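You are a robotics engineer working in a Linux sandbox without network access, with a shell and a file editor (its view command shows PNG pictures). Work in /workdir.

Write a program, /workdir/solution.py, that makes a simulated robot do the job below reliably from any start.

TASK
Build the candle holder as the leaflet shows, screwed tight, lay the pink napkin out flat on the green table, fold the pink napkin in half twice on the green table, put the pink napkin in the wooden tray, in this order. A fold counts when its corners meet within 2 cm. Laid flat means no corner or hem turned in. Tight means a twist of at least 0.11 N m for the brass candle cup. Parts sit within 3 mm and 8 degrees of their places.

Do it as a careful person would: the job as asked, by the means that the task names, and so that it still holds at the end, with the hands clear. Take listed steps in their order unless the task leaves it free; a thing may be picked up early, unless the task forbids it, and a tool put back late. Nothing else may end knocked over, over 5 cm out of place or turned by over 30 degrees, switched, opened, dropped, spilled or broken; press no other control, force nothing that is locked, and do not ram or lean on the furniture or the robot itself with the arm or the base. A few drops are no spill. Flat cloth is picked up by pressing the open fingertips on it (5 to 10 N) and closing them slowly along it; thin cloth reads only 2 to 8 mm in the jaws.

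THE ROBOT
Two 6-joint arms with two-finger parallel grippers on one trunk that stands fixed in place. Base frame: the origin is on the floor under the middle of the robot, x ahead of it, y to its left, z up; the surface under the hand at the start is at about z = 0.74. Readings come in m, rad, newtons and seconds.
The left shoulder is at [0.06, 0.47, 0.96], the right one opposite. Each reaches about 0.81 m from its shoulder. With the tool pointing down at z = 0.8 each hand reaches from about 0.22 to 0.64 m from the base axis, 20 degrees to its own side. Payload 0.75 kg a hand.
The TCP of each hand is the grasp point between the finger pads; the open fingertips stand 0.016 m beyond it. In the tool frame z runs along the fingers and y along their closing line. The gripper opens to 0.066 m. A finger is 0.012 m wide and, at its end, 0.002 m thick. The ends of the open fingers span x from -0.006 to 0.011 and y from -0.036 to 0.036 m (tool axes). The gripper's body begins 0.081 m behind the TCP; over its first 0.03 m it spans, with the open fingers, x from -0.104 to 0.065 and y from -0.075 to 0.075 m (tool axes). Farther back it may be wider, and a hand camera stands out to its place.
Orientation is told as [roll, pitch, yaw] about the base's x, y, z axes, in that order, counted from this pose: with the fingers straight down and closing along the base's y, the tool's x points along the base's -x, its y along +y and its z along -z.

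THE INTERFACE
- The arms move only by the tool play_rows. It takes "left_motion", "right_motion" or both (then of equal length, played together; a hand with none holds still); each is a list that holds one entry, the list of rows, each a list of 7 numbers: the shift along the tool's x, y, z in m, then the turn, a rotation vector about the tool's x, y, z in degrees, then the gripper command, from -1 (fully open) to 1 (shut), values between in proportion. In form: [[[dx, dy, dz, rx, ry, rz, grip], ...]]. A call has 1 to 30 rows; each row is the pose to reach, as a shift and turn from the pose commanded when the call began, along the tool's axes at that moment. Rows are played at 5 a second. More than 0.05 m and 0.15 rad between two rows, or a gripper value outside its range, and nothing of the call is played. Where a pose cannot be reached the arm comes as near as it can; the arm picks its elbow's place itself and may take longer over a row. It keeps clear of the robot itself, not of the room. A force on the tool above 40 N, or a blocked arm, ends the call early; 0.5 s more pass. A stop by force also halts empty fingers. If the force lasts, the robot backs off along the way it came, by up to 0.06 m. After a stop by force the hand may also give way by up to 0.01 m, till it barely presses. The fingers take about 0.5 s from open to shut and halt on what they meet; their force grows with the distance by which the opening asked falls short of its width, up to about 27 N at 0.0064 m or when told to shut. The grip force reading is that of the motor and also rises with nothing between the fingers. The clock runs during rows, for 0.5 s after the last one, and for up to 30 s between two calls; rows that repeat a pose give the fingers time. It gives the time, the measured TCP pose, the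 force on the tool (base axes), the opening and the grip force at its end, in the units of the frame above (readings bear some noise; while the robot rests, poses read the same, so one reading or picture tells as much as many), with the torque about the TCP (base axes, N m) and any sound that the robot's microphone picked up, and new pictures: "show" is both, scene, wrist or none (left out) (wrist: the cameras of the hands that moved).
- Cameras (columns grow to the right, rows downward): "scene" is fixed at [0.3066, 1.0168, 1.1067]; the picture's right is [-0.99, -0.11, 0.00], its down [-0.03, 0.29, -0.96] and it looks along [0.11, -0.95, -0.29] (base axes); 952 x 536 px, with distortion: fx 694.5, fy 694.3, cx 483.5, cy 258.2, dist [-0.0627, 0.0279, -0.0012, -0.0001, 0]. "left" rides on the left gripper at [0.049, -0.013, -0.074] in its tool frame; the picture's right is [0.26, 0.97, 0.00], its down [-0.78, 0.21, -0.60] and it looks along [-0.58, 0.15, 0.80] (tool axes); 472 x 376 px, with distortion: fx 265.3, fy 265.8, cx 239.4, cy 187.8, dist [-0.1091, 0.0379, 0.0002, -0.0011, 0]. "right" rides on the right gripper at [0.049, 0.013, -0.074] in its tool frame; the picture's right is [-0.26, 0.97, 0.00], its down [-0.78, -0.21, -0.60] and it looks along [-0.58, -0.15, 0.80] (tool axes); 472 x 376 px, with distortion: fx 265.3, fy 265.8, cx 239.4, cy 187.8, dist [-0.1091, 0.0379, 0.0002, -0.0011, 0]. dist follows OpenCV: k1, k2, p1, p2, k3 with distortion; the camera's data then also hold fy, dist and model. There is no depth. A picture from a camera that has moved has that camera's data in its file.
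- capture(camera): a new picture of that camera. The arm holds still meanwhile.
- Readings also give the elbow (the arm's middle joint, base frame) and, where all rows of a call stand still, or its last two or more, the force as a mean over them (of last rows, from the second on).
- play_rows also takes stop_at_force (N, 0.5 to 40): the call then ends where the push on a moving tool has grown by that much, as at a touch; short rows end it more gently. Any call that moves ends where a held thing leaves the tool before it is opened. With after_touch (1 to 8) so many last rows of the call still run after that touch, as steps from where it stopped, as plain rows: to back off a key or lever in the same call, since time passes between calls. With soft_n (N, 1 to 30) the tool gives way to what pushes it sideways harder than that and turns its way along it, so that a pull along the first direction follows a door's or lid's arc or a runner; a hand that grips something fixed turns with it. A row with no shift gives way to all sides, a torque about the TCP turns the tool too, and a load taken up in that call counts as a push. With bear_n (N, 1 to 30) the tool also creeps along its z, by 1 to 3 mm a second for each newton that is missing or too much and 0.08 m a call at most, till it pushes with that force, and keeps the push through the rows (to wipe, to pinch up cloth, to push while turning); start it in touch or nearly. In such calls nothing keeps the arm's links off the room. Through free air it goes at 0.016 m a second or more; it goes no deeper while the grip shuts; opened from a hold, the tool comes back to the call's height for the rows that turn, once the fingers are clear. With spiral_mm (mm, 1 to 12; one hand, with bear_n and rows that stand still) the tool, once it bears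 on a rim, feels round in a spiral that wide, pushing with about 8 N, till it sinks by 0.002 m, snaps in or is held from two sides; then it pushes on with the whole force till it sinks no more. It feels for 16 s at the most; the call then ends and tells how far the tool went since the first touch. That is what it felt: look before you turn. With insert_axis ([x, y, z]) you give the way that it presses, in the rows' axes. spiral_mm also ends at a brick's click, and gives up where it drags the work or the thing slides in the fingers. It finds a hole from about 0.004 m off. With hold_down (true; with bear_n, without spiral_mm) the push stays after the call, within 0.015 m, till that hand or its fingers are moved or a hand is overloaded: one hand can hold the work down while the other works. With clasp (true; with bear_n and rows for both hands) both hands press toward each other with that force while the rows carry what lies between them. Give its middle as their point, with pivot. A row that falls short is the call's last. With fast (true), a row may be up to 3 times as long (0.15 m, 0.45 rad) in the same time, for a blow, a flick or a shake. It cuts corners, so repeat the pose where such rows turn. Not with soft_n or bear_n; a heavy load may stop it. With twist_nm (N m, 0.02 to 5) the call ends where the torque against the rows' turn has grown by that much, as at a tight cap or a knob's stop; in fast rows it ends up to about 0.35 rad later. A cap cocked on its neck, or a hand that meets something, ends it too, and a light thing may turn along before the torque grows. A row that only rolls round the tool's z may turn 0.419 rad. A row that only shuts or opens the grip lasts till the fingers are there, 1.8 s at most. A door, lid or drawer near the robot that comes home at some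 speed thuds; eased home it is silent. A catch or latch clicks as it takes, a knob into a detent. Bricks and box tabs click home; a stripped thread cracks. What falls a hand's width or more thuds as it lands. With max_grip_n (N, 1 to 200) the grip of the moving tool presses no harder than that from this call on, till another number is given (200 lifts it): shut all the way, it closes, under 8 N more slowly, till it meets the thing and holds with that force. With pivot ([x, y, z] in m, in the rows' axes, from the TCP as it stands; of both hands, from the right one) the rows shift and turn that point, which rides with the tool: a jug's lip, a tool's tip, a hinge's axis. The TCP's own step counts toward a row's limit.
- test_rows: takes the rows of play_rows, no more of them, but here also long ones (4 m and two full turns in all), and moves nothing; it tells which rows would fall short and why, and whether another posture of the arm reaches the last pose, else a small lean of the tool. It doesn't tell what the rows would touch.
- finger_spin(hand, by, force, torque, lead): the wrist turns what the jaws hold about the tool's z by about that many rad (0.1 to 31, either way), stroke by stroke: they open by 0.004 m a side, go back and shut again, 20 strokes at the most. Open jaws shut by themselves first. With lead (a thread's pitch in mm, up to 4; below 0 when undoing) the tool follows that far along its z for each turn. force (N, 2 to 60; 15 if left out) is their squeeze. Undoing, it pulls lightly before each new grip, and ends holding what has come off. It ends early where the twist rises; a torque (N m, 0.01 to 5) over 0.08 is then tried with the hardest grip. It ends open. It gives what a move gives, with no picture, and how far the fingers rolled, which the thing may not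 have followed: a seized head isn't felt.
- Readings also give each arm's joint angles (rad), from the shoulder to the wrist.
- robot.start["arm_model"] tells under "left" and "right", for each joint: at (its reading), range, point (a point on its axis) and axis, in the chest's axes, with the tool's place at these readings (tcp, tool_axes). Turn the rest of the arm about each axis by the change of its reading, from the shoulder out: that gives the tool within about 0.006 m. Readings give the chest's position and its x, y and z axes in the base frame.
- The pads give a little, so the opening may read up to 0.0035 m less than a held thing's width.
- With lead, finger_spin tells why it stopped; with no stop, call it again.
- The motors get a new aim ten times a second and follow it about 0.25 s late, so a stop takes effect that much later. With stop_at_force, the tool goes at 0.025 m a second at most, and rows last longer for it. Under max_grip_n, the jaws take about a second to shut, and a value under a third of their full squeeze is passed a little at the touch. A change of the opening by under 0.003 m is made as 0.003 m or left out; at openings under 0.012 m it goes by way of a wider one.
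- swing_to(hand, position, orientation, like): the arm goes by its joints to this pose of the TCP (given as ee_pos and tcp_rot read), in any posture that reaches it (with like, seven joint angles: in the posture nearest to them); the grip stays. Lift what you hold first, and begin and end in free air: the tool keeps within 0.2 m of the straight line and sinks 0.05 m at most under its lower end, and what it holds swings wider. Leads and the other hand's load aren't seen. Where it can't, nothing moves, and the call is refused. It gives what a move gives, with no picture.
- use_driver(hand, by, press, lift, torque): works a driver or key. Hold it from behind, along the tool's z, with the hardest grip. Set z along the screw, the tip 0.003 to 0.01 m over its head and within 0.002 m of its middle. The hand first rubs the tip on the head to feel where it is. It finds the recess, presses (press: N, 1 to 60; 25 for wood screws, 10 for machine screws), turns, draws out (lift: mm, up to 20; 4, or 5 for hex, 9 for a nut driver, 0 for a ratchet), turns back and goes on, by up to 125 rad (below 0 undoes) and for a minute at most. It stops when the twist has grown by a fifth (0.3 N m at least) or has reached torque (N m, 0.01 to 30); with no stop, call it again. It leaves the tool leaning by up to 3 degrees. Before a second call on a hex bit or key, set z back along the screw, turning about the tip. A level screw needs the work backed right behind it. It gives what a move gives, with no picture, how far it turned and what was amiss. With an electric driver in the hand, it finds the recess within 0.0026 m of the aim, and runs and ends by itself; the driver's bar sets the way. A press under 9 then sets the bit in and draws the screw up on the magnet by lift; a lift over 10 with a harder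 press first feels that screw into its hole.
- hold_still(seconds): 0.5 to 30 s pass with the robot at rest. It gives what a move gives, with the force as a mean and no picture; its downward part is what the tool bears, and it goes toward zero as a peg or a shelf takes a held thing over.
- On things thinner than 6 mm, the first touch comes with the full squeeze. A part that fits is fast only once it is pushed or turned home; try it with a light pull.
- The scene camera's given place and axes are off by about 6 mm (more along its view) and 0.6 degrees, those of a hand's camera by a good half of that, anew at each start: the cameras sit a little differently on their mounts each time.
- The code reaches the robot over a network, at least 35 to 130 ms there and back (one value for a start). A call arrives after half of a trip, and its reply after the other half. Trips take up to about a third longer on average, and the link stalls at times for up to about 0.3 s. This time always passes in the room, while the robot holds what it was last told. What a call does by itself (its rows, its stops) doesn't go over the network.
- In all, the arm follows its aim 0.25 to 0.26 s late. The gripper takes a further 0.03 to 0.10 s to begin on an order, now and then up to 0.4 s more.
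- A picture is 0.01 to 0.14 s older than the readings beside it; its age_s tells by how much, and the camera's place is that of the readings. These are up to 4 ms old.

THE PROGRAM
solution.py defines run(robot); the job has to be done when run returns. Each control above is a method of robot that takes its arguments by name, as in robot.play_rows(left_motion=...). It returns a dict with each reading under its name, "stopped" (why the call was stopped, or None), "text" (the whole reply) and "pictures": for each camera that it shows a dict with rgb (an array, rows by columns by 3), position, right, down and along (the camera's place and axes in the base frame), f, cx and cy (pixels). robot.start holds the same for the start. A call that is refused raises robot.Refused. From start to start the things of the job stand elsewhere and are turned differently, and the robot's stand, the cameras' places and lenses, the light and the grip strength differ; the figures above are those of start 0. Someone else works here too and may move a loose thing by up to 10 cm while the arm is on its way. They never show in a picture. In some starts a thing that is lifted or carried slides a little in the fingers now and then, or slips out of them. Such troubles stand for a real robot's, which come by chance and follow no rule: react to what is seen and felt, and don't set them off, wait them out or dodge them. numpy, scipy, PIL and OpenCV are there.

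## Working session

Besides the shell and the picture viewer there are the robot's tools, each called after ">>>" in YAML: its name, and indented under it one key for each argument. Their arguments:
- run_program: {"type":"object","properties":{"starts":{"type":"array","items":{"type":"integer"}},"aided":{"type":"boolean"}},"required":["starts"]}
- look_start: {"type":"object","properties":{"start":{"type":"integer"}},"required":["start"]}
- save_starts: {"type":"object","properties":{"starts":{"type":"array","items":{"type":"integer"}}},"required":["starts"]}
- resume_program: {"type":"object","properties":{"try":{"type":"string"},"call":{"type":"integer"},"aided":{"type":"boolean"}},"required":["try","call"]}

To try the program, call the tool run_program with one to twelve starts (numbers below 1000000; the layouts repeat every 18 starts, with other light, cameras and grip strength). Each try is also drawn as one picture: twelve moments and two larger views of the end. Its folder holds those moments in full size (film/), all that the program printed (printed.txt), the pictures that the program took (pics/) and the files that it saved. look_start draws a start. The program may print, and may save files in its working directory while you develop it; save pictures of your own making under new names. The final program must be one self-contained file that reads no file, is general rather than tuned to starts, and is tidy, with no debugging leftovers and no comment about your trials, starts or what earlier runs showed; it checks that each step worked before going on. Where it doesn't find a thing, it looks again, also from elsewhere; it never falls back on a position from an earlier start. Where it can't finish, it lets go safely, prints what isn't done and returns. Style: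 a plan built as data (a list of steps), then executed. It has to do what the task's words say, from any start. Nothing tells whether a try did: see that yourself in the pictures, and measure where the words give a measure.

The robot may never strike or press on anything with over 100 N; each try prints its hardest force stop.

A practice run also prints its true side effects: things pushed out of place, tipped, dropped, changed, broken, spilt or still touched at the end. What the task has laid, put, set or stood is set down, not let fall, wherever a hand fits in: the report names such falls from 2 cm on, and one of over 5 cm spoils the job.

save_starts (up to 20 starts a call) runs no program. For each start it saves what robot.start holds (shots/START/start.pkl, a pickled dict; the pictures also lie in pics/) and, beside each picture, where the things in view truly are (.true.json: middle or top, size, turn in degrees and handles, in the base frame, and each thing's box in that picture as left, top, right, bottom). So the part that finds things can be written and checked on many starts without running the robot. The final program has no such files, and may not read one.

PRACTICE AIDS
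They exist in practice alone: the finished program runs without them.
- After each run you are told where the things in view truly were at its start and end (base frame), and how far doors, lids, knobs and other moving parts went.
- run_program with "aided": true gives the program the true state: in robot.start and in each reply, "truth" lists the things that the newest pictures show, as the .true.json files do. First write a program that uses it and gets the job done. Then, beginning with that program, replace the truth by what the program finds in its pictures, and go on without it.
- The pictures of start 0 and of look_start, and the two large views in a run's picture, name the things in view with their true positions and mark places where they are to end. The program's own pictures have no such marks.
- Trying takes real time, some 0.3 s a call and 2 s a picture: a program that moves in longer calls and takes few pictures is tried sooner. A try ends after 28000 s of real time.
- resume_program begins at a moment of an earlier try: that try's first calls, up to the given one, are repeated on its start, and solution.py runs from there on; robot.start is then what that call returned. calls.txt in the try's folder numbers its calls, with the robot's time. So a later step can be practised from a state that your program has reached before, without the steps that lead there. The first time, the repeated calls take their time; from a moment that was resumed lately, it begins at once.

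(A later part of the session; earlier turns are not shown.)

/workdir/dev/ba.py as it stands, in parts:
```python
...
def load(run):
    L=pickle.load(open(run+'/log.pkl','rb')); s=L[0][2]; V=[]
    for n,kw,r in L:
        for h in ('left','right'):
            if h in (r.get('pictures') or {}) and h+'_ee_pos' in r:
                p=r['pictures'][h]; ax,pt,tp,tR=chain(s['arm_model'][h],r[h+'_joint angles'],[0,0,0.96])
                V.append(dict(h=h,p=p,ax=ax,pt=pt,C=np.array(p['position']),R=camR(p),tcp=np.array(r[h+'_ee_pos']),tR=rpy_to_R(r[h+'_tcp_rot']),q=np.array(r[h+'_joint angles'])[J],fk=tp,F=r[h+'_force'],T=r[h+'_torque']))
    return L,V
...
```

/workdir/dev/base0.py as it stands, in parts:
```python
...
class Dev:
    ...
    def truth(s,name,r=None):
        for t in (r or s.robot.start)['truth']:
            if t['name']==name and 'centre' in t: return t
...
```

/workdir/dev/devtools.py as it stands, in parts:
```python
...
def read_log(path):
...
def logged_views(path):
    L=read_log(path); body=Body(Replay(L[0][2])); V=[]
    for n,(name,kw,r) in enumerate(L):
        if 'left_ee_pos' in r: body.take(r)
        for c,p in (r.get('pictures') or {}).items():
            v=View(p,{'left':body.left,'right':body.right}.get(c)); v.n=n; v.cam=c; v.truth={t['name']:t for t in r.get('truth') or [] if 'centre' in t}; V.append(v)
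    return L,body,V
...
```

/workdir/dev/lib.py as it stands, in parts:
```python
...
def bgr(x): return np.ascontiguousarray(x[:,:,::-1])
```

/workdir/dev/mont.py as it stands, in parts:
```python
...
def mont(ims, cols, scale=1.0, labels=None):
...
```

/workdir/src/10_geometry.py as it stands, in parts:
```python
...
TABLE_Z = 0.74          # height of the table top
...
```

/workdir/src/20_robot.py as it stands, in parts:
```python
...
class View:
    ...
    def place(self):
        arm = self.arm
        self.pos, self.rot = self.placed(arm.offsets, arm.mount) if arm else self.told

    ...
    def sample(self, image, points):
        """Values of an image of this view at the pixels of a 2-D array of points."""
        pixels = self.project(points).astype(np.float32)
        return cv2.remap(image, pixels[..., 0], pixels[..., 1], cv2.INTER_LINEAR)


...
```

```bash
cd /workdir; cat src/10_geometry.py src/20_robot.py
```

```text
import math

import cv2
import numpy as np

TABLE_Z = 0.74          # height of the table top
TIP = 0.016             # the fingertips stand this far beyond the TCP
OPENING = 0.066         # widest gap of the fingers
DOWN = np.diag([-1.0, 1.0, -1.0])
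UP = np.array([0.0, 0.0, 1.0])


class Failed(Exception):
    """A step could not be done."""


# --------------------------------------------------------------------------------------------
# Geometry
# --------------------------------------------------------------------------------------------

def norm(v):
    return float(np.linalg.norm(v))


def unit(v):
    return np.asarray(v, float) / max(norm(v), 1e-12)


def turn(vector):
    """Rotation matrix of a rotation vector."""
    return cv2.Rodrigues(np.array(vector, float))[0]


def turn_of(matrix):
    """Rotation vector of a rotation matrix."""
    skew = np.array([matrix[2, 1] - matrix[1, 2], matrix[0, 2] - matrix[2, 0], matrix[1, 0] - matrix[0, 1]]) / 2
    cosine = (np.trace(matrix) - 1) / 2
    if cosine < -0.99:
        return cv2.Rodrigues(np.array(matrix))[0].ravel()
    return unit(skew) * math.atan2(norm(skew), cosine)


def wrap(angle):
    return (angle + math.pi) % (2 * math.pi) - math.pi


def heading(v):
    return math.atan2(v[1], v[0])


def toward(angle):
    return np.array([math.cos(angle), math.sin(angle)])


def across(v):
    """The plane vector turned a quarter turn to the left."""
    return np.array([-v[1], v[0]])


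def at(xy, height=0.0):
    """The point at this height over the table."""
    return np.array([xy[0], xy[1], TABLE_Z + height])


def attitude(yaw, lean=0.0):
    """Tool orientation: fingers down, closing across the heading yaw, their tips leaning out along it."""
    return turn(UP * yaw) @ turn([0, -lean, 0]) @ DOWN


def yaw_of(rot):
    return heading(rot[:2, 1]) - math.pi / 2


def between(a, b, share):
    """The pose a share of the way from pose a to pose b."""
    return a[0] + share * (b[0] - a[0]), turn(share * turn_of(b[1] @ a[1].T)) @ a[1]


# --------------------------------------------------------------------------------------------
# Arms and cameras
# --------------------------------------------------------------------------------------------

class Arm:
    """One arm: its kinematics, the errors of its readings, and its last state."""

    JOINTS = [0, 1, 3, 4, 5, 6]
    HAND = 0.2          # from the wrist to the TCP
    REACH = 0.588       # from the shoulder to the wrist, a little short of a stretched elbow
    SAG = 0.021         # the tool pitches this far below its command under its own weight

    def __init__(self, name, start):
        model = start["arm_model"][name]
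        self.name = name
        self.side = 1 if name == "left" else -1
        self.base = np.array(start["chest position"])
        self.axes = np.array([unit(model["axis"][j]) for j in self.JOINTS])
        self.points = np.array(model["point"])[self.JOINTS]
        self.zero = np.array(model["at"])[self.JOINTS]
        self.limits = np.array(model["range"])[self.JOINTS]
        self.tcp = np.array(model["tcp"])
        left, _, right = np.linalg.svd(np.array(model["tool_axes"]).T)
        self.tool = left @ right
        self.shoulder = self.base + self.points[1]
        self.offsets = np.zeros(6)      # true joint angles less their readings
        self.shift = np.zeros(3)        # what the whole arm stands off its told place
        self.mount = np.zeros(6)        # the camera's shift on its mount and its turn about the fingertips
        self.read(start)
        self.grip = grip_for(self.width)
        self.resync()

    def chain(self, q):
        """Joint axes, points on them, and the tool's position and orientation at these angles."""
        rot, pos, axes, points = np.eye(3), self.base, [], []
        for axis, point, angle in zip(self.axes, self.points, q - self.zero):
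            axes.append(rot @ axis)
            points.append(rot @ point + pos)
            rot = rot @ turn(axis * angle)
            pos = points[-1] - rot @ point
        return np.array(axes), np.array(points), rot @ self.tcp + pos, rot @ self.tool

    def solve(self, pos, rot, q):
        """Joint angles near q that put the tool at this pose, or as near to it as they get."""
        for _ in range(40):
            axes, points, now_pos, now_rot = self.chain(q)
            miss = np.r_[pos - now_pos, turn_of(rot @ now_rot.T)]
            if np.abs(miss).max() < 2e-6:
                break
            jacobian = np.c_[np.cross(axes, now_pos - points), axes].T
            step = np.linalg.solve(jacobian.T @ jacobian + 1e-5 * np.eye(6), jacobian.T @ miss)
            q = q + step * min(1.0, 0.3 / max(np.abs(step).max(), 1e-9))
            q[2] = max(q[2], self.limits[2, 0] + 0.1)
        return q

    def read(self, reply):
        roll, pitch, yaw = reply[self.name + "_tcp_rot"]
        rot = turn([0, 0, yaw]) @ turn([0, pitch, 0]) @ turn([roll, 0, 0]) @ DOWN
        self.reading = (np.array(reply[self.name + "_ee_pos"]), rot)
        self.q = self.solve(*self.reading, np.array(reply[self.name + "_joint angles"])[self.JOINTS])
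        self.width = reply[self.name + "_width"]
        self.force = np.array(reply.get(self.name + "_mean force", reply[self.name + "_force"]))
        self.torque = np.array(reply[self.name + "_torque"])

    def resync(self):
        """Reckon the commanded orientation, along whose axes rows are told, from the reading."""
        self.commanded = turn(-self.SAG * self.chain(self.q)[0][1]) @ self.reading[1]

    @property
    def pose(self):
        """Where the tool truly is."""
        pos, rot = self.chain(self.q + self.offsets)[2:]
        return pos + self.shift, rot

    @property
    def pos(self):
        return self.pose[0]

    @property
    def rot(self):
        return self.pose[1]

    def stretch(self, pos, rot):
        return norm(pos - self.HAND * rot[:, 2] - self.shoulder - self.shift)

    def reaches(self, pos, rot):
        """Whether the pose is in reach, with the wrist rolled no more than it can be."""
        roll = wrap(yaw_of(rot) - self.bearing(pos - self.HAND * rot[:, 2]))
        return 0.2 < self.stretch(pos, rot) < self.REACH and abs(roll) < 2.7

    def bearing(self, xy):
        return heading(np.asarray(xy)[:2] - self.shoulder[:2])

    def leaning(self, tip, yaw, most=0.8):
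        """The most upright pose that puts the fingertips at tip with this yaw, or None."""
        for lean in np.arange(0, most + 0.001, 0.025):
            rot = attitude(yaw, lean)
            if self.reaches(tip - TIP * rot[:, 2], rot):
                return tip - TIP * rot[:, 2], rot
        return None

    def rows(self, poses, grips):
        """The rows that lead from the present state through these true poses."""
        q, rows = self.q + self.offsets, []
        for pose, grip in zip(poses, grips):
            q = self.solve(pose[0] - self.shift, pose[1], q)
            pos, rot = self.chain(q - self.offsets)[2:]
            shift = self.commanded.T @ (pos - self.reading[0])
            swing = self.commanded.T @ turn_of(rot @ self.reading[1].T)
            rows.append([*shift, *np.degrees(swing), grip])
        return rows


def grip_for(width):
    """The gripper command for this gap."""
    return float(np.clip(1 - 2 * width / OPENING, -1, 1))


class View:
    """A picture with its camera. The place of a hand's camera follows that arm's calibration."""

    def __init__(self, picture, arm=None):
        self.rgb = np.ascontiguousarray(picture["rgb"])
        self.size = np.array(self.rgb.shape[1::-1])
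        self.matrix = np.array([[picture["f"], 0, picture["cx"]],
                                [0, picture.get("fy", picture["f"]), picture["cy"]], [0, 0, 1.0]])
        self.dist = np.array(picture.get("dist", np.zeros(5)), float)
        left, _, right = np.linalg.svd(np.stack([picture[k] for k in ("right", "down", "along")], 1))
        self.told = (np.array(picture["position"], float), left @ right)
        self.arm = arm
        if arm:
            self.joints = arm.chain(arm.q)
            self.width = arm.width
        self.place()

    def placed(self, offsets, mount):
        """The camera's pose, given these errors of the joints and of its mount."""
        axes, points, tcp, tool = self.joints
        tip, twist = tcp + TIP * tool[:, 2], turn(tool @ mount[3:])
        pos, rot = tip + twist @ (self.told[0] - tip) + tool @ mount[:3], twist @ self.told[1]
        for j in range(5, -1, -1):
            swing = turn(axes[j] * offsets[j])
            pos, rot = points[j] + swing @ (pos - points[j]), swing @ rot
        return pos + self.arm.shift, rot

    def place(self):
        arm = self.arm
        self.pos, self.rot = self.placed(arm.offsets, arm.mount) if arm else self.told

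    def project(self, points):
        """Pixels of base-frame points; far outside the picture for what the camera cannot see."""
        local = (np.asarray(points, float) - self.pos) @ self.rot
        flat = local[..., :2] / np.maximum(local[..., 2:], 1e-6)
        x, y = flat[..., 0], flat[..., 1]
        r2 = np.minimum(x * x + y * y, 4.0)
        k1, k2, p1, p2, k3 = self.dist
        gain = 1 + r2 * (k1 + r2 * (k2 + r2 * k3))
        u = x * gain + 2 * p1 * x * y + p2 * (r2 + 2 * x * x)
        v = y * gain + p1 * (r2 + 2 * y * y) + 2 * p2 * x * y
        pixels = np.stack([u, v], -1) * np.diag(self.matrix)[:2] + self.matrix[:2, 2]
        return np.where(r2[..., None] < 4.0, pixels, -1e4)

    def local_rays(self, pixels):
        pixels = np.asarray(pixels, float)
        flat = cv2.undistortPoints(pixels.reshape(-1, 1, 2), self.matrix, self.dist)[:, 0]
        rays = np.c_[flat, np.ones(len(flat))]
        return (rays / np.linalg.norm(rays, axis=1, keepdims=True)).reshape(*pixels.shape[:-1], 3)

    def rays(self, pixels):
        return self.local_rays(pixels) @ self.rot.T

    def ground(self, pixels, height=0.0):
        """Where the rays of these pixels meet the level at this height over the table."""
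        rays = self.rays(pixels)
        return self.pos + rays * ((TABLE_Z + height - self.pos[2]) / np.minimum(rays[..., 2:], -1e-3))

    def sample(self, image, points):
        """Values of an image of this view at the pixels of a 2-D array of points."""
        pixels = self.project(points).astype(np.float32)
        return cv2.remap(image, pixels[..., 0], pixels[..., 1], cv2.INTER_LINEAR)


class Body:
    """The robot's two arms, moved in true base-frame poses."""

    def __init__(self, robot):
        self.robot = robot
        self.left, self.right = self.arms = [Arm(name, robot.start) for name in ("left", "right")]
        self.reply = robot.start

    def take(self, reply):
        self.reply = reply
        for arm in self.arms:
            arm.read(reply)
        return reply

    def view(self, arm=None):
        """A new picture from an arm's camera, or from the scene camera."""
        name = arm.name if arm else "scene"
        return View(self.robot.capture(camera=name)["pictures"][name], arm)

    def play(self, rows, **options):
        """Play rows, given for each arm; tells why the call was stopped, or None."""
        motions = {arm.name + "_motion": [np.array(own, float).tolist()] for arm, own in rows.items()}
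        stopped = self.take(self.robot.play_rows(**motions, **options))["stopped"]
        for arm, own in rows.items():
            swing = np.radians(own[-1][3:6])
            arm.grip = own[-1][6]
            arm.commanded = arm.commanded @ turn(swing)
            if stopped and norm(swing) > 0.02:
                arm.resync()
        return stopped

    def move(self, paths, speed=0.2, grip=None, rest=0, **options):
        """Move arms together along straight legs through their lists of poses, equal in number."""
        poses = {arm: [] for arm in paths}
        last = {arm: arm.pose for arm in paths}
        for leg in zip(*paths.values()):
            goal = dict(zip(paths, leg))
            count = max(max(norm(goal[arm][0] - last[arm][0]) * 5 / speed,
                            norm(turn_of(goal[arm][1] @ last[arm][1].T)) / 0.13) for arm in paths)
            count = max(1, math.ceil(count))
            for arm in paths:
                poses[arm] += [between(last[arm], goal[arm], (k + 1) / count) for k in range(count)]
            last = goal
        for arm in paths:
            poses[arm] += [poses[arm][-1]] * rest
        total = len(next(iter(poses.values())))
        size = math.ceil(total / math.ceil(total / 30))
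        for first in range(0, total, size):
            rows = {arm: arm.rows(own[first:first + size], [arm.grip if grip is None else grip] * size)
                    for arm, own in poses.items()}
            stopped = self.play(rows, **options)
            if stopped:
                return stopped
        return None

    def go(self, arm, *path, **options):
        return self.move({arm: path}, **options)

    def still(self, arms, grips, **options):
        """Rows that only work the fingers."""
        return self.play({arm: [[0, 0, 0, 0, 0, 0, grip] for grip in grips] for arm in arms}, **options)

    def settle(self, goals, within=0.001, tries=4):
        """Bring arms to their poses against the friction of their joints."""
        for _ in range(tries):
            off = {arm: [pose] for arm, pose in goals.items()
                   if norm(pose[0] - arm.pos) > within or norm(turn_of(pose[1] @ arm.rot.T)) > 12 * within}
            if not off:
                return True
            self.move(off, speed=0.1)
        return False
```

```bash
cd /workdir; cat src/30_calibration.py; cat dev/devtools.py; cat dev/lib.py dev/mk.sh dev/mont.py
```

```text
# --------------------------------------------------------------------------------------------
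# Calibration: the errors of the joint readings and camera mounts, from views of the room
# --------------------------------------------------------------------------------------------

# Edges of the end of an open finger, in tool axes: its back, its end and its inner side.
FINGER_EDGES = np.array([[[0.0105, 0.0412, 0.004], [0.0077, 0.0374, TIP]],
                         [[0.0077, 0.033, TIP], [-0.0016, 0.033, TIP]],
                         [[-0.0016, 0.033, TIP], [-0.0088, 0.035, -0.004]]])


def pick(image, pixels):
    """Values of an image at a 2-D array of fractional pixels."""
    pixels = np.asarray(pixels, np.float32)
    return cv2.remap(image, pixels[..., 0], pixels[..., 1], cv2.INTER_LINEAR, borderMode=cv2.BORDER_REPLICATE)


def find_edges(image, pixels, normals, reach):
    """How far along each normal the image rises most steeply, and by how much it rises there."""
    steps = np.arange(-reach, reach + 0.01, 0.25)
    line = pixels[:, None] + normals[:, None] * steps[:, None]
    rise = np.maximum(pick(image, line + normals[:, None]) - pick(image, line - normals[:, None]), 0)
    near = np.abs(steps - steps[rise.argmax(1)][:, None]) <= 1.5
    weight = near * np.maximum(rise - rise.max(1, keepdims=True) / 2, 0) + 1e-9
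    return (weight * steps).sum(1) / weight.sum(1), rise.max(1)


def fit_mount(views):
    """The camera's shift on its mount, from where the open fingertips stand in these views."""
    view = views[0]
    image = np.percentile([v.rgb.max(2) for v in views], 75, axis=0).astype(np.float32)
    tcp, tool = view.joints[2:]
    share = np.linspace(0.2, 0.8, 9)[:, None]
    edges = np.array([(a + share * (b - a)) * [1, side, 1] for side in (-1, 1) for a, b in FINGER_EDGES])
    view.pos, view.rot = view.told

    def outline(shift):
        return view.project(tcp + (edges - shift) @ tool.T)

    along = np.diff(outline(np.zeros(3))[:, [0, -1]], axis=1)[:, 0]
    normals = np.repeat([unit(across(d)) * side for d, side in zip(along, [-1] * 3 + [1] * 3)], 9, axis=0)
    soft = np.log(cv2.GaussianBlur(image, (0, 0), 1) + 10)

    def contrast(shift):
        pixels = outline(shift).reshape(1, -1, 2)
        return (pick(soft, pixels + 3 * normals) - pick(soft, pixels - 3 * normals)).mean()

    grid = np.arange(-0.012, 0.012, 0.001)
    shift = max((np.array([x, y, z]) for x in grid for y in grid for z in (-0.005, 0, 0.005)), key=contrast)
    for reach in (6, 4, 3, 2, 2):
        pixels = outline(shift).reshape(-1, 2)
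        miss = find_edges(image, pixels, normals, reach)[0]
        slope = np.array([((outline(shift + d).reshape(-1, 2) - pixels) * normals).sum(1) for d in np.eye(3) * 1e-4]).T
        weight = 1 / np.sqrt(1 + (3 * miss / reach) ** 2)
        shift = shift + 1e-4 * np.linalg.lstsq(slope * weight[:, None], miss * weight, rcond=None)[0]
    view.place()
    return shift


def finger_mask(view, margin=2):
    """The pixels that the open fingers cover."""
    tcp, tool = view.joints[2:]
    mask = np.zeros(view.rgb.shape[:2], np.uint8)
    for side in (-1, 1):
        tip = FINGER_EDGES.reshape(-1, 3) * [1, side, 1] - view.arm.mount[:3]
        local = (tcp + tip @ tool.T - view.told[0]) @ view.told[1]
        pixels = cv2.projectPoints(local, np.zeros(3), np.zeros(3), view.matrix, view.dist)[0][:, 0]
        ends = [pixels[a] + 600 * unit(pixels[a] - pixels[b]) for a, b in ((0, 1), (5, 4))]
        outline = np.r_[[ends[0]], pixels, [ends[1]], [ends[0] + ends[1] - pixels[2]]]
        cv2.fillPoly(mask, [np.round(outline).astype(np.int32)], 1)
    return cv2.dilate(mask, np.ones((2 * margin + 1,) * 2, np.uint8)) > 0


def find_features(view):
    """Rays (camera axes) and descriptors of the distinct spots in a view."""
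    grey = cv2.resize(cv2.cvtColor(view.rgb, cv2.COLOR_RGB2GRAY), None, fx=2, fy=2, interpolation=cv2.INTER_CUBIC)
    free = cv2.resize((~finger_mask(view, 8)).astype(np.uint8), None, fx=2, fy=2)
    spots, looks = cv2.SIFT_create(contrastThreshold=0.015).detectAndCompute(grey, free)
    keep = [k for k, spot in enumerate(spots) if spot.size > 3.5]
    if len(keep) < 10:
        return np.zeros((0, 3)), np.zeros((0, 128), np.float32)
    pixels = (np.array([spots[k].pt for k in keep]) + 0.25) / 2 - 0.5
    return view.local_rays(pixels), np.sqrt(looks[keep] / looks[keep].sum(1, keepdims=True))


def match_features(view_a, found_a, view_b, found_b):
    """Index pairs of features that look alike and can be the same spot on or over the table."""
    if min(len(found_a[0]), len(found_b[0])) < 10:
        return []
    alike = found_a[1] @ found_b[1].T
    a, b = np.arange(len(alike)), alike.argmax(1)
    gaps = np.sqrt(np.maximum(2 - 2 * np.partition(alike, -2, axis=1)[:, -2:], 0))
    keep = (alike.argmax(0)[b] == a) & (gaps[:, 1] < 0.78 * gaps[:, 0])
    a, b = a[keep], b[keep]
    rays_a, rays_b = found_a[0][a] @ view_a.rot.T, found_b[0][b] @ view_b.rot.T
    keep = np.zeros(len(a), bool)
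    for z in TABLE_Z + np.arange(-0.01, 0.26, 0.02):
        far_a, far_b = (z - view_a.pos[2]) / rays_a[:, 2], (z - view_b.pos[2]) / rays_b[:, 2]
        apart = view_a.pos + far_a[:, None] * rays_a - view_b.pos - far_b[:, None] * rays_b
        keep |= (far_a > 0) & (far_b > 0) & (far_a < 0.8) & (np.linalg.norm(apart, axis=1) < 0.04 + 0.06 * far_a)
    a, b = a[keep], b[keep]
    if len(a) < 10:
        return []
    flat_a, flat_b = (found[0][k, :2] / found[0][k, 2:] for found, k in ((found_a, a), (found_b, b)))
    agree = cv2.findEssentialMat(flat_a, flat_b, np.eye(3), cv2.RANSAC, 0.999, 0.003)[1]
    if agree is None or agree.sum() < 10:
        return []
    return list(zip(a[agree[:, 0] > 0], b[agree[:, 0] > 0]))


def find_tracks(views):
    """Spots seen in three views or more, each as a list of (view number, ray in camera axes)."""
    found = [find_features(view) for view in views]
    parent = {}

    def root(node):
        while parent.setdefault(node, node) != node:
            node = parent[node]
        return node

    for i in range(len(views)):
        for j in range(i):
            for a, b in match_features(views[i], found[i], views[j], found[j]):
                parent[root((i, a))] = root((j, b))
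    groups = {}
    for node in list(parent):
        groups.setdefault(root(node), []).append(node)
    return [[(i, found[i][0][k]) for i, k in group] for group in groups.values()
            if len({i for i, _ in group}) == len(group) >= 3]


def cross_matrices(v):
    return np.cross(np.eye(3), v[:, None, :])


def adjust(views, tracks, arms):
    """Bundle adjustment of the arms' joint offsets and camera mounts.

    Each view may also lie a little off by itself, for the play in the gears. Returns the
    spots, the share of sightings that fit, and how unsure each arm's worst offset still is.
    """
    count = len(views)
    seen_in = np.array([i for track in tracks for i, _ in track])
    spot_of = np.array([k for k, track in enumerate(tracks) for _ in track])
    rays = np.array([ray for track in tracks for _, ray in track])
    focal = views[0].matrix[0, 0]
    own = [slice(12 * arms.index(view.arm), 12 * arms.index(view.arm) + 12) for view in views]
    play = [slice(12 * len(arms) + 6 * i, 12 * len(arms) + 6 * i + 6) for i in range(count)]
    spread = np.r_[np.tile([0.04, 0.012, 0.012, 0.06, 0.04, 0.05] + [0.0003] * 3 + [0.004] * 3, len(arms)),
                   np.tile([0.0005] * 3 + [0.0018] * 3, count)]
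    expected = np.r_[np.concatenate([np.r_[np.zeros(6), arm.mount[:3], np.zeros(3)] for arm in arms]), np.zeros(6 * count)]
    x, weight = expected.copy(), np.ones(len(rays))

    def summed(values, index, size):
        total = np.zeros((size, *values.shape[1:]))
        np.add.at(total, index, values)
        return total

    for step in range(14):
        places, turns, slope = np.zeros((count, 3)), np.zeros((count, 3, 3)), np.zeros((count, 6, len(x)))
        for i, view in enumerate(views):
            pos, rot = view.placed(*x[own[i]].reshape(2, 6))
            axes, points, tcp, tool = view.joints
            hinges = np.r_[points, np.tile(tcp + TIP * tool[:, 2], (3, 1))]
            twists = np.c_[np.cross(np.r_[axes, tool.T], pos - hinges), np.r_[axes, tool.T]].T
            places[i], turns[i] = pos + x[play[i]][:3], turn(x[play[i]][3:]) @ rot
            slope[i, :, own[i]] = np.c_[twists[:, :6], np.eye(6, 3) @ tool, twists[:, 6:]]
            slope[i, :, play[i]] = np.eye(6)
        slope = slope.reshape(6 * count, -1)
        sight = np.einsum("nij,nj->ni", turns[seen_in], rays)
        sideways = np.eye(3) - sight[:, :, None] * sight[:, None, :]
        far = np.ones(len(rays))
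        for _ in range(2):
            scaled = sideways * (weight / far ** 2)[:, None, None]
            pull = summed(np.einsum("nij,nj->ni", scaled, places[seen_in]), spot_of, len(tracks))
            spots = np.linalg.solve(summed(scaled, spot_of, len(tracks)) + 1e-7 * np.eye(3), pull[..., None])[..., 0]
            line = spots[spot_of] - places[seen_in]
            far = np.maximum(np.linalg.norm(line, axis=1), 0.05)
        line = line / far[:, None]
        miss = (line - sight) * focal
        error = np.linalg.norm(miss, axis=1)
        weight = 1 / (1 + (error / max(0.5, 8 * 0.6 ** step)) ** 2)
        by_spot = (np.eye(3) - line[:, :, None] * line[:, None, :]) * (focal / far)[:, None, None]
        by_view = np.concatenate([-by_spot, cross_matrices(sight) * focal], 2)
        trust = 4 * weight[:, None, None]
        view_t, spot_t = trust * by_view.transpose(0, 2, 1), trust * by_spot.transpose(0, 2, 1)
        link = np.zeros((count, 6, len(tracks), 3))
        link[seen_in, :, spot_of, :] = view_t @ by_spot
        give = np.linalg.inv(summed(spot_t @ by_spot, spot_of, len(tracks)) + np.eye(3))
        passed = np.einsum("aitj,tjk->aitk", link, give).reshape(6 * count, -1)
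        stiff = -passed @ link.reshape(6 * count, -1).T
        for i, block in enumerate(summed(view_t @ by_view, seen_in, count)):
            stiff[6 * i:6 * i + 6, 6 * i:6 * i + 6] += block
        push = (summed(view_t @ miss[..., None], seen_in, count).ravel()
                - passed @ summed(spot_t @ miss[..., None], spot_of, len(tracks)).ravel())
        stiff = slope.T @ stiff @ slope + np.diag(spread ** -2)
        x = x - np.linalg.solve(stiff, slope.T @ push + (x - expected) / spread ** 2)
    unsure = np.sqrt(np.diag(np.linalg.inv(stiff)))
    for k, arm in enumerate(arms):
        arm.offsets, arm.mount = x[12 * k:12 * k + 12].reshape(2, 6)
    for view in views:
        view.place()
    good = summed((error > 1.0).astype(float), spot_of, len(tracks)) == 0
    return spots[good], float((error < 1.0).mean()), [unsure[12 * k + 1:12 * k + 6].max() for k in range(len(arms))]


# Poses for the first look round: x, y (mirrored for the right hand), height, yaw and lean.
SURVEY = [((0.28, 0.27, 0.30, 0.0, 0.0), (0.28, 0.27, 0.30, -0.2, 0.0)),
          ((0.30, 0.47, 0.27, -0.5, 0.0), (0.36, 0.42, 0.27, -1.0, 0.0)),
          ((0.46, 0.46, 0.20, -1.2, 0.0), (0.48, 0.33, 0.20, -1.3, 0.0)),
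          ((0.45, 0.30, 0.17, -0.3, 0.35), None),
          ((0.42, 0.10, 0.17, 0.7, 0.0), None),
          ((0.40, 0.00, 0.18, -0.5, 0.45), None),
          ((0.33, 0.15, 0.23, -0.7, 0.0), None),
          ((0.32, 0.36, 0.26, 0.1, 0.0), (0.33, 0.12, 0.23, -0.7, 0.0)),
          (None, (0.40, 0.00, 0.18, -0.5, 0.45)),
          (None, (0.40, -0.05, 0.20, -0.9, 0.6)),
          (None, (0.40, 0.10, 0.18, 0.1, 0.0))]


def park_pose(arm):
    return at((0.30, 0.42 * arm.side), 0.27), attitude(-0.2 * arm.side)


def calibrate(body):
    """Look round with both hands and find the errors of their readings. Returns the views and spots."""
    views = []
    for stops in SURVEY:
        goals = {arm: [(at((stop[0], stop[1] * arm.side), stop[2]), attitude(stop[3] * arm.side, stop[4]))]
                 for arm, stop in zip(body.arms, stops) if stop}
        body.move(goals, grip=-1, rest=2)
        views += [body.view(arm) for arm in goals]
    body.move({arm: [park_pose(arm)] for arm in body.arms})
    for arm in body.arms:
        arm.mount[:3] = fit_mount([view for view in views if view.arm is arm])
    spots, share, unsure = adjust(views, find_tracks(views), body.arms)
    return views, spots, share, unsure


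# ---- development only ----
import pickle, time, os, sys
np.set_printoptions(precision=4, suppress=True, linewidth=170)
_LOG=open('dev.txt','w') if os.path.exists('.link') else sys.stdout
def say(*a):
    print(*a,file=_LOG,flush=True)
class Recorder:
    def __init__(s,robot):
        s._r=robot; s.start=robot.start; s.Refused=robot.Refused; s.n=0; s.truth={}; s._t(robot.start)
        s.f=open('log.pkl','wb'); pickle.dump(('start',{},robot.start),s.f); s.t0=time.time(); s.time=robot.start.get('t',0)
    def _t(s,r):
        for t in r.get('truth') or []:
            if 'centre' in t: s.truth[t['name']]=t
    def __getattr__(s,name):
        def call(**kw):
            r=getattr(s._r,name)(**kw); s.n+=1; s._t(r); s.time=r.get('t',s.time)
            r2=dict(r)
            if r.get('pictures'):
                r2['pictures']={c:{**p,'rgb':cv2.imencode('.png',p['rgb'])[1]} for c,p in r['pictures'].items()}
            pickle.dump((name,kw,r2),s.f); s.f.flush()
            if name!='capture':
                hs=[h for h in('left','right') if h+'_motion' in kw or kw.get('hand')==h]
                say(f"  [{s.n}] t={s.time:.1f} rt={time.time()-s.t0:.0f} {name}",{k:v for k,v in kw.items() if 'motion' not in k} or '',*[f"{h[0]}:{len(kw.get(h+'_motion',[[]])[0])} {r[h+'_ee_pos']} F{r[h+'_force']} Tz{r[h+'_torque'][2]} w{r[h+'_width']}" for h in hs if h+'_ee_pos' in r],(r.get('stopped') or '')[:150],*[l for l in r['text'].split('\n') if ':' not in l[:32] and not l.startswith(('stopped','left joints','right joints'))],*[l for l in r['text'].split('\n') if l.startswith('sound')])
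            else: say(f"  [{s.n}] capture {kw['camera']}")
            return r
        return call
def read_log(path):
    out=[]
    with open(path+'/log.pkl','rb') as f:
        while True:
            try: x=pickle.load(f)
            except Exception: break
            if isinstance(x,list): return x
            for p in (x[2].get('pictures') or {}).values():
                if p['rgb'].ndim<3: p['rgb']=cv2.imdecode(p['rgb'],1)
            out.append(x)
    return out
class Replay:
    def __init__(s,start): s.start=start
def logged_views(path):
    L=read_log(path); body=Body(Replay(L[0][2])); V=[]
    for n,(name,kw,r) in enumerate(L):
        if 'left_ee_pos' in r: body.take(r)
        for c,p in (r.get('pictures') or {}).items():
            v=View(p,{'left':body.left,'right':body.right}.get(c)); v.n=n; v.cam=c; v.truth={t['name']:t for t in r.get('truth') or [] if 'centre' in t}; V.append(v)
    return L,body,V
def dev_key(robot):
    return os.path.basename(os.getcwd()).split('_start')[1].split('_')[0]
def dev_cal(robot, body):
    """calibrate, or load the calibration when resumed"""
    f=f'/workdir/dev/cal/{dev_key(robot)}.pkl'
    if robot.start['t']>0.5 or (os.path.exists(f) and globals().get('SKIP_CAL')):
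        for a,c in zip(body.arms,pickle.load(open(f,'rb'))): a.offsets,a.mount,a.shift=c
        return
    views,spots,share,unsure=calibrate(body); say('cal',len(spots),share,np.degrees(unsure))
    for a in body.arms: say(np.degrees(a.offsets),a.mount)
    pickle.dump([(a.offsets,a.mount,a.shift) for a in body.arms],open(f,'wb'))
import glob
exec(''.join(open(f).read() for f in sorted(glob.glob('/workdir/src/*.py'))+['/workdir/dev/devtools.py']))
from mont import mont
def bgr(x): return np.ascontiguousarray(x[:,:,::-1])
#!/bin/bash
cd /workdir; cat src/*.py dev/devtools.py dev/$1 > solution.py; python3 -m py_compile solution.py && date
import sys, cv2, numpy as np, os
def mont(ims, cols, scale=1.0, labels=None):
    out=[]
    for i,im in enumerate(ims):
        im=cv2.resize(im,None,fx=scale,fy=scale,interpolation=cv2.INTER_CUBIC if scale>1 else cv2.INTER_AREA) if scale!=1 else im.copy()
        if labels: cv2.putText(im,str(labels[i]),(4,16),cv2.FONT_HERSHEY_SIMPLEX,0.5,(0,255,255),1,cv2.LINE_AA)
        out.append(im)
    h=max(i.shape[0] for i in out); w=max(i.shape[1] for i in out)
    rows=(len(out)+cols-1)//cols
    W=np.zeros((rows*h,cols*w,3),np.uint8)
    for i,im in enumerate(out):
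        W[(i//cols)*h:(i//cols)*h+im.shape[0],(i%cols)*w:(i%cols)*w+im.shape[1]]=im
    return W
if __name__=='__main__':
    out,cols,scale=sys.argv[1],int(sys.argv[2]),float(sys.argv[3]); fs=sys.argv[4:]
    cv2.imwrite(out,mont([cv2.imread(f) for f in fs],cols,scale,[os.path.basename(f)[:-4] for f in fs]))
```

```bash
cd /workdir; ls runs/004_start11/pics runs/004_start10/pics | head -80; python3 dev/mont.py v/a.png 4 1 runs/004_start11/pics/03[25]_left.png runs/004_start11/pics/04[14]_right.png runs/004_start13/pics/03[36]_left.png runs/004_start13/pics/04[25]_right.png runs/004_start10/pics/03[47]_left.png runs/004_start10/pics/04[36]_right.png
```

```text
runs/004_start10/pics:
000_left.json
000_left.png
000_right.json
000_right.png
000_scene.json
000_scene.png
002_left.json
002_left.png
003_right.json
003_right.png
005_left.json
005_left.png
006_right.json
006_right.png
009_left.json
009_left.png
010_right.json
010_right.png
012_left.json
012_left.png
015_left.json
015_left.png
017_left.json
017_left.png
020_left.json
020_left.png
022_left.json
022_left.png
023_right.json
023_right.png
025_right.json
025_right.png
028_right.json
028_right.png
030_right.json
030_right.png
033_scene.json
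033_scene.png
040_left.json
040_left.png
044_left.json
044_left.png
050_right.json
050_right.png
055_right.json
055_right.png
057_scene.json
057_scene.png
059_scene.json
059_scene.png
061_scene.json
061_scene.png
063_scene.json
063_scene.png
064_left.json
064_left.png
065_right.json
065_right.png
067_scene.json
067_scene.png
069_scene.json
069_scene.png
071_scene.json
071_scene.png
074_scene.json
074_scene.png
076_left.json
076_left.png
077_right.json
077_right.png
078_scene.json
078_scene.png

runs/004_start11/pics:
000_left.json
000_left.png
000_right.json
000_right.png
000_scene.json[ WARN:0@0.011] global loadsave.cpp:275 findDecoder imread_('runs/004_start11/pics/03[25]_left.png'): can't open/read file: check file path/integrity
[ WARN:0@0.011] global loadsave.cpp:275 findDecoder imread_('runs/004_start11/pics/04[14]_right.png'): can't open/read file: check file path/integrity
[ WARN:0@0.011] global loadsave.cpp:275 findDecoder imread_('runs/004_start13/pics/03[36]_left.png'): can't open/read file: check file path/integrity
[ WARN:0@0.011] global loadsave.cpp:275 findDecoder imread_('runs/004_start13/pics/04[25]_right.png'): can't open/read file: check file path/integrity
[ WARN:0@0.011] global loadsave.cpp:275 findDecoder imread_('runs/004_start10/pics/03[47]_left.png'): can't open/read file: check file path/integrity
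[ WARN:0@0.011] global loadsave.cpp:275 findDecoder imread_('runs/004_start10/pics/04[36]_right.png'): can't open/read file: check file path/integrity
Traceback (most recent call last):
  File "/workdir/dev/mont.py", line 16, in <module>
    cv2.imwrite(out,mont([cv2.imread(f) for f in fs],cols,scale,[os.path.basename(f)[:-4] for f in fs]))
                    ~~~~^^^^^^^^^^^^^^^^^^^^^^^^^^^^^^^^^^^^^^^^^^^^^^^^^^^^^^^^^^^^^^^^^^^^^^^^^^^^^^^
  File "/workdir/dev/mont.py", line 5, in mont
    im=cv2.resize(im,None,fx=scale,fy=scale,interpolation=cv2.INTER_CUBIC if scale>1 else cv2.INTER_AREA) if scale!=1 else im.copy()
                                                                                                                           ^^^^^^^
AttributeError: 'NoneType' object has no attribute 'copy'
```

```bash
cd /workdir; cat > dev/show.py <<'E'
# usage: show.py out cols scale run:n,n,n run:n ...
import sys; sys.path.insert(0,'/workdir/dev')
from lib import *
out,cols,scale=sys.argv[1],int(sys.argv[2]),float(sys.argv[3]); ims=[]; labs=[]
for a in sys.argv[4:]:
    run,ns=a.split(':'); d=glob.glob(f'/workdir/runs/{run}')[0] if '_' in run else None
    L=read_log(d)
    if '-' in ns:
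        lo,hi=ns.split('-'); ns=[n for n in range(int(lo),min(int(hi)+1,len(L))) if L[n][2].get('pictures')]
    else: ns=[int(n) for n in ns.split(',')]
    for n in ns:
        for c,p in L[n][2]['pictures'].items():
            im=bgr(p['rgb'])
            if c=='scene' and len(sys.argv)>4 and os.environ.get('FIT'): im=cv2.resize(im,(472,266))
            ims.append(im); labs.append(f'{run} {n} {c}')
cv2.imwrite(out,mont(ims,cols,scale,labs))
E
python3 dev/show.py v/a.png 4 1 004_start11:32,35,41,44 004_start13:33,36,42,45 004_start10:34,37,43,46
```

```text
(no output)
```

View /workdir/v/a.png

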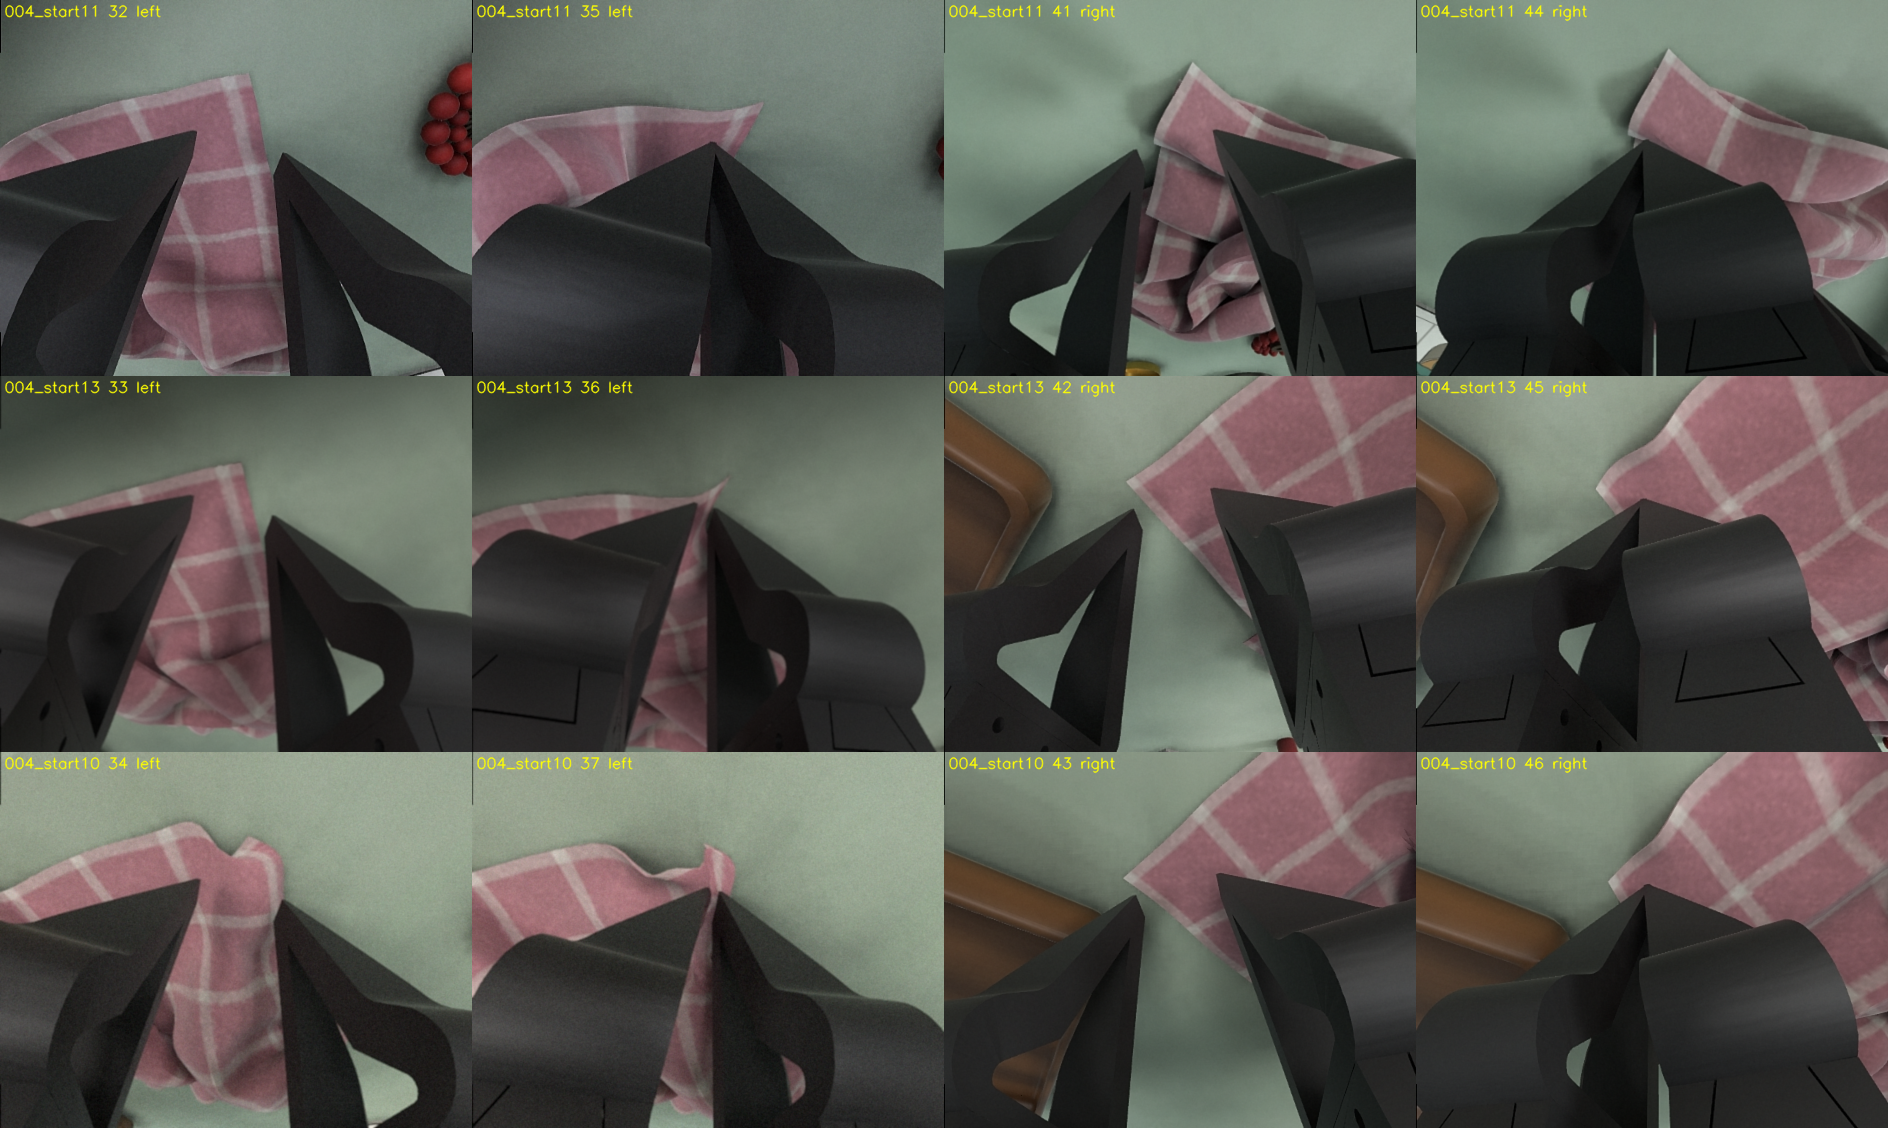

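```bash
cd /workdir; python3 dev/show.py v/a.png 3 0.66 004_start10:28,48,50,52,58,60,62,65,69
```

```text
(no output)
```

View /workdir/v/a.png

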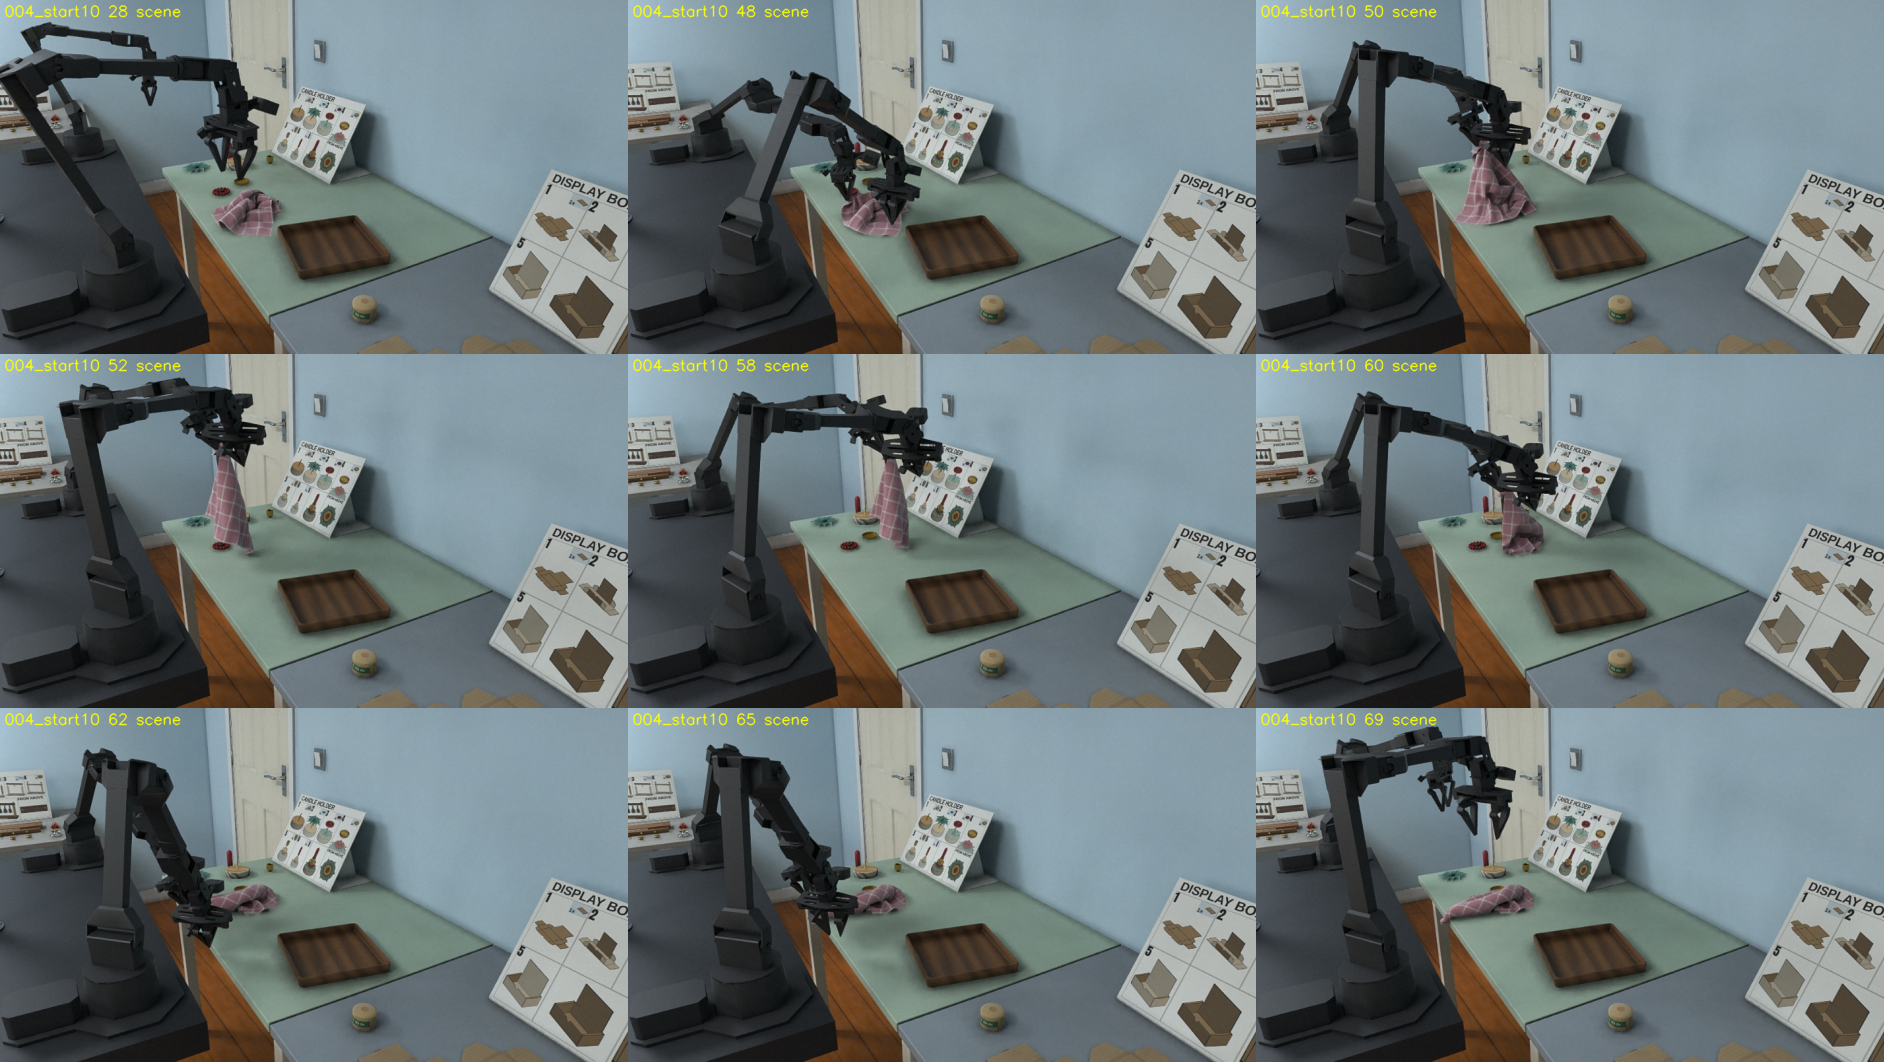

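```bash
cd /workdir; cat > dev/t1.py <<'E'
from lib import *
def grid(c,half,res):
    n=int(2*half/res); g=(np.arange(n)-n/2+0.5)*res
    return np.stack([c[0]-g[:,None]+0*g[None],c[1]-g[None]+0*g[:,None],np.full((n,n),TABLE_Z)],-1)
ims=[]
for s in (11,13,10):
    L,body,V=logged_views(f'/workdir/runs/004_start{s}')
    for a,c in zip(body.arms,pickle.load(open(f'/workdir/dev/cal/{s}.pkl','rb'))): a.offsets,a.mount,a.shift=c
    t=[v.truth['pink napkin'] for v in V if 'pink napkin' in v.truth][0]
    G=grid(t['centre'],0.19,0.001)
    for v in V:
        if v.n in (13,17,20,22,26):
            v.place(); im=v.sample(bgr(v.rgb),G)
            for k,c in enumerate(t['own_corners']):
                p=(int((t['centre'][1]-c[1]+0.19)*1000),int((t['centre'][0]-c[0]+0.19)*1000)); cv2.circle(im,p,3,(0,255,255),1); 
            ims.append(im)
cv2.imwrite('/workdir/v/a.png',mont(ims,5))
E
cd dev; python3 t1.py
```

```text
(no output)
```

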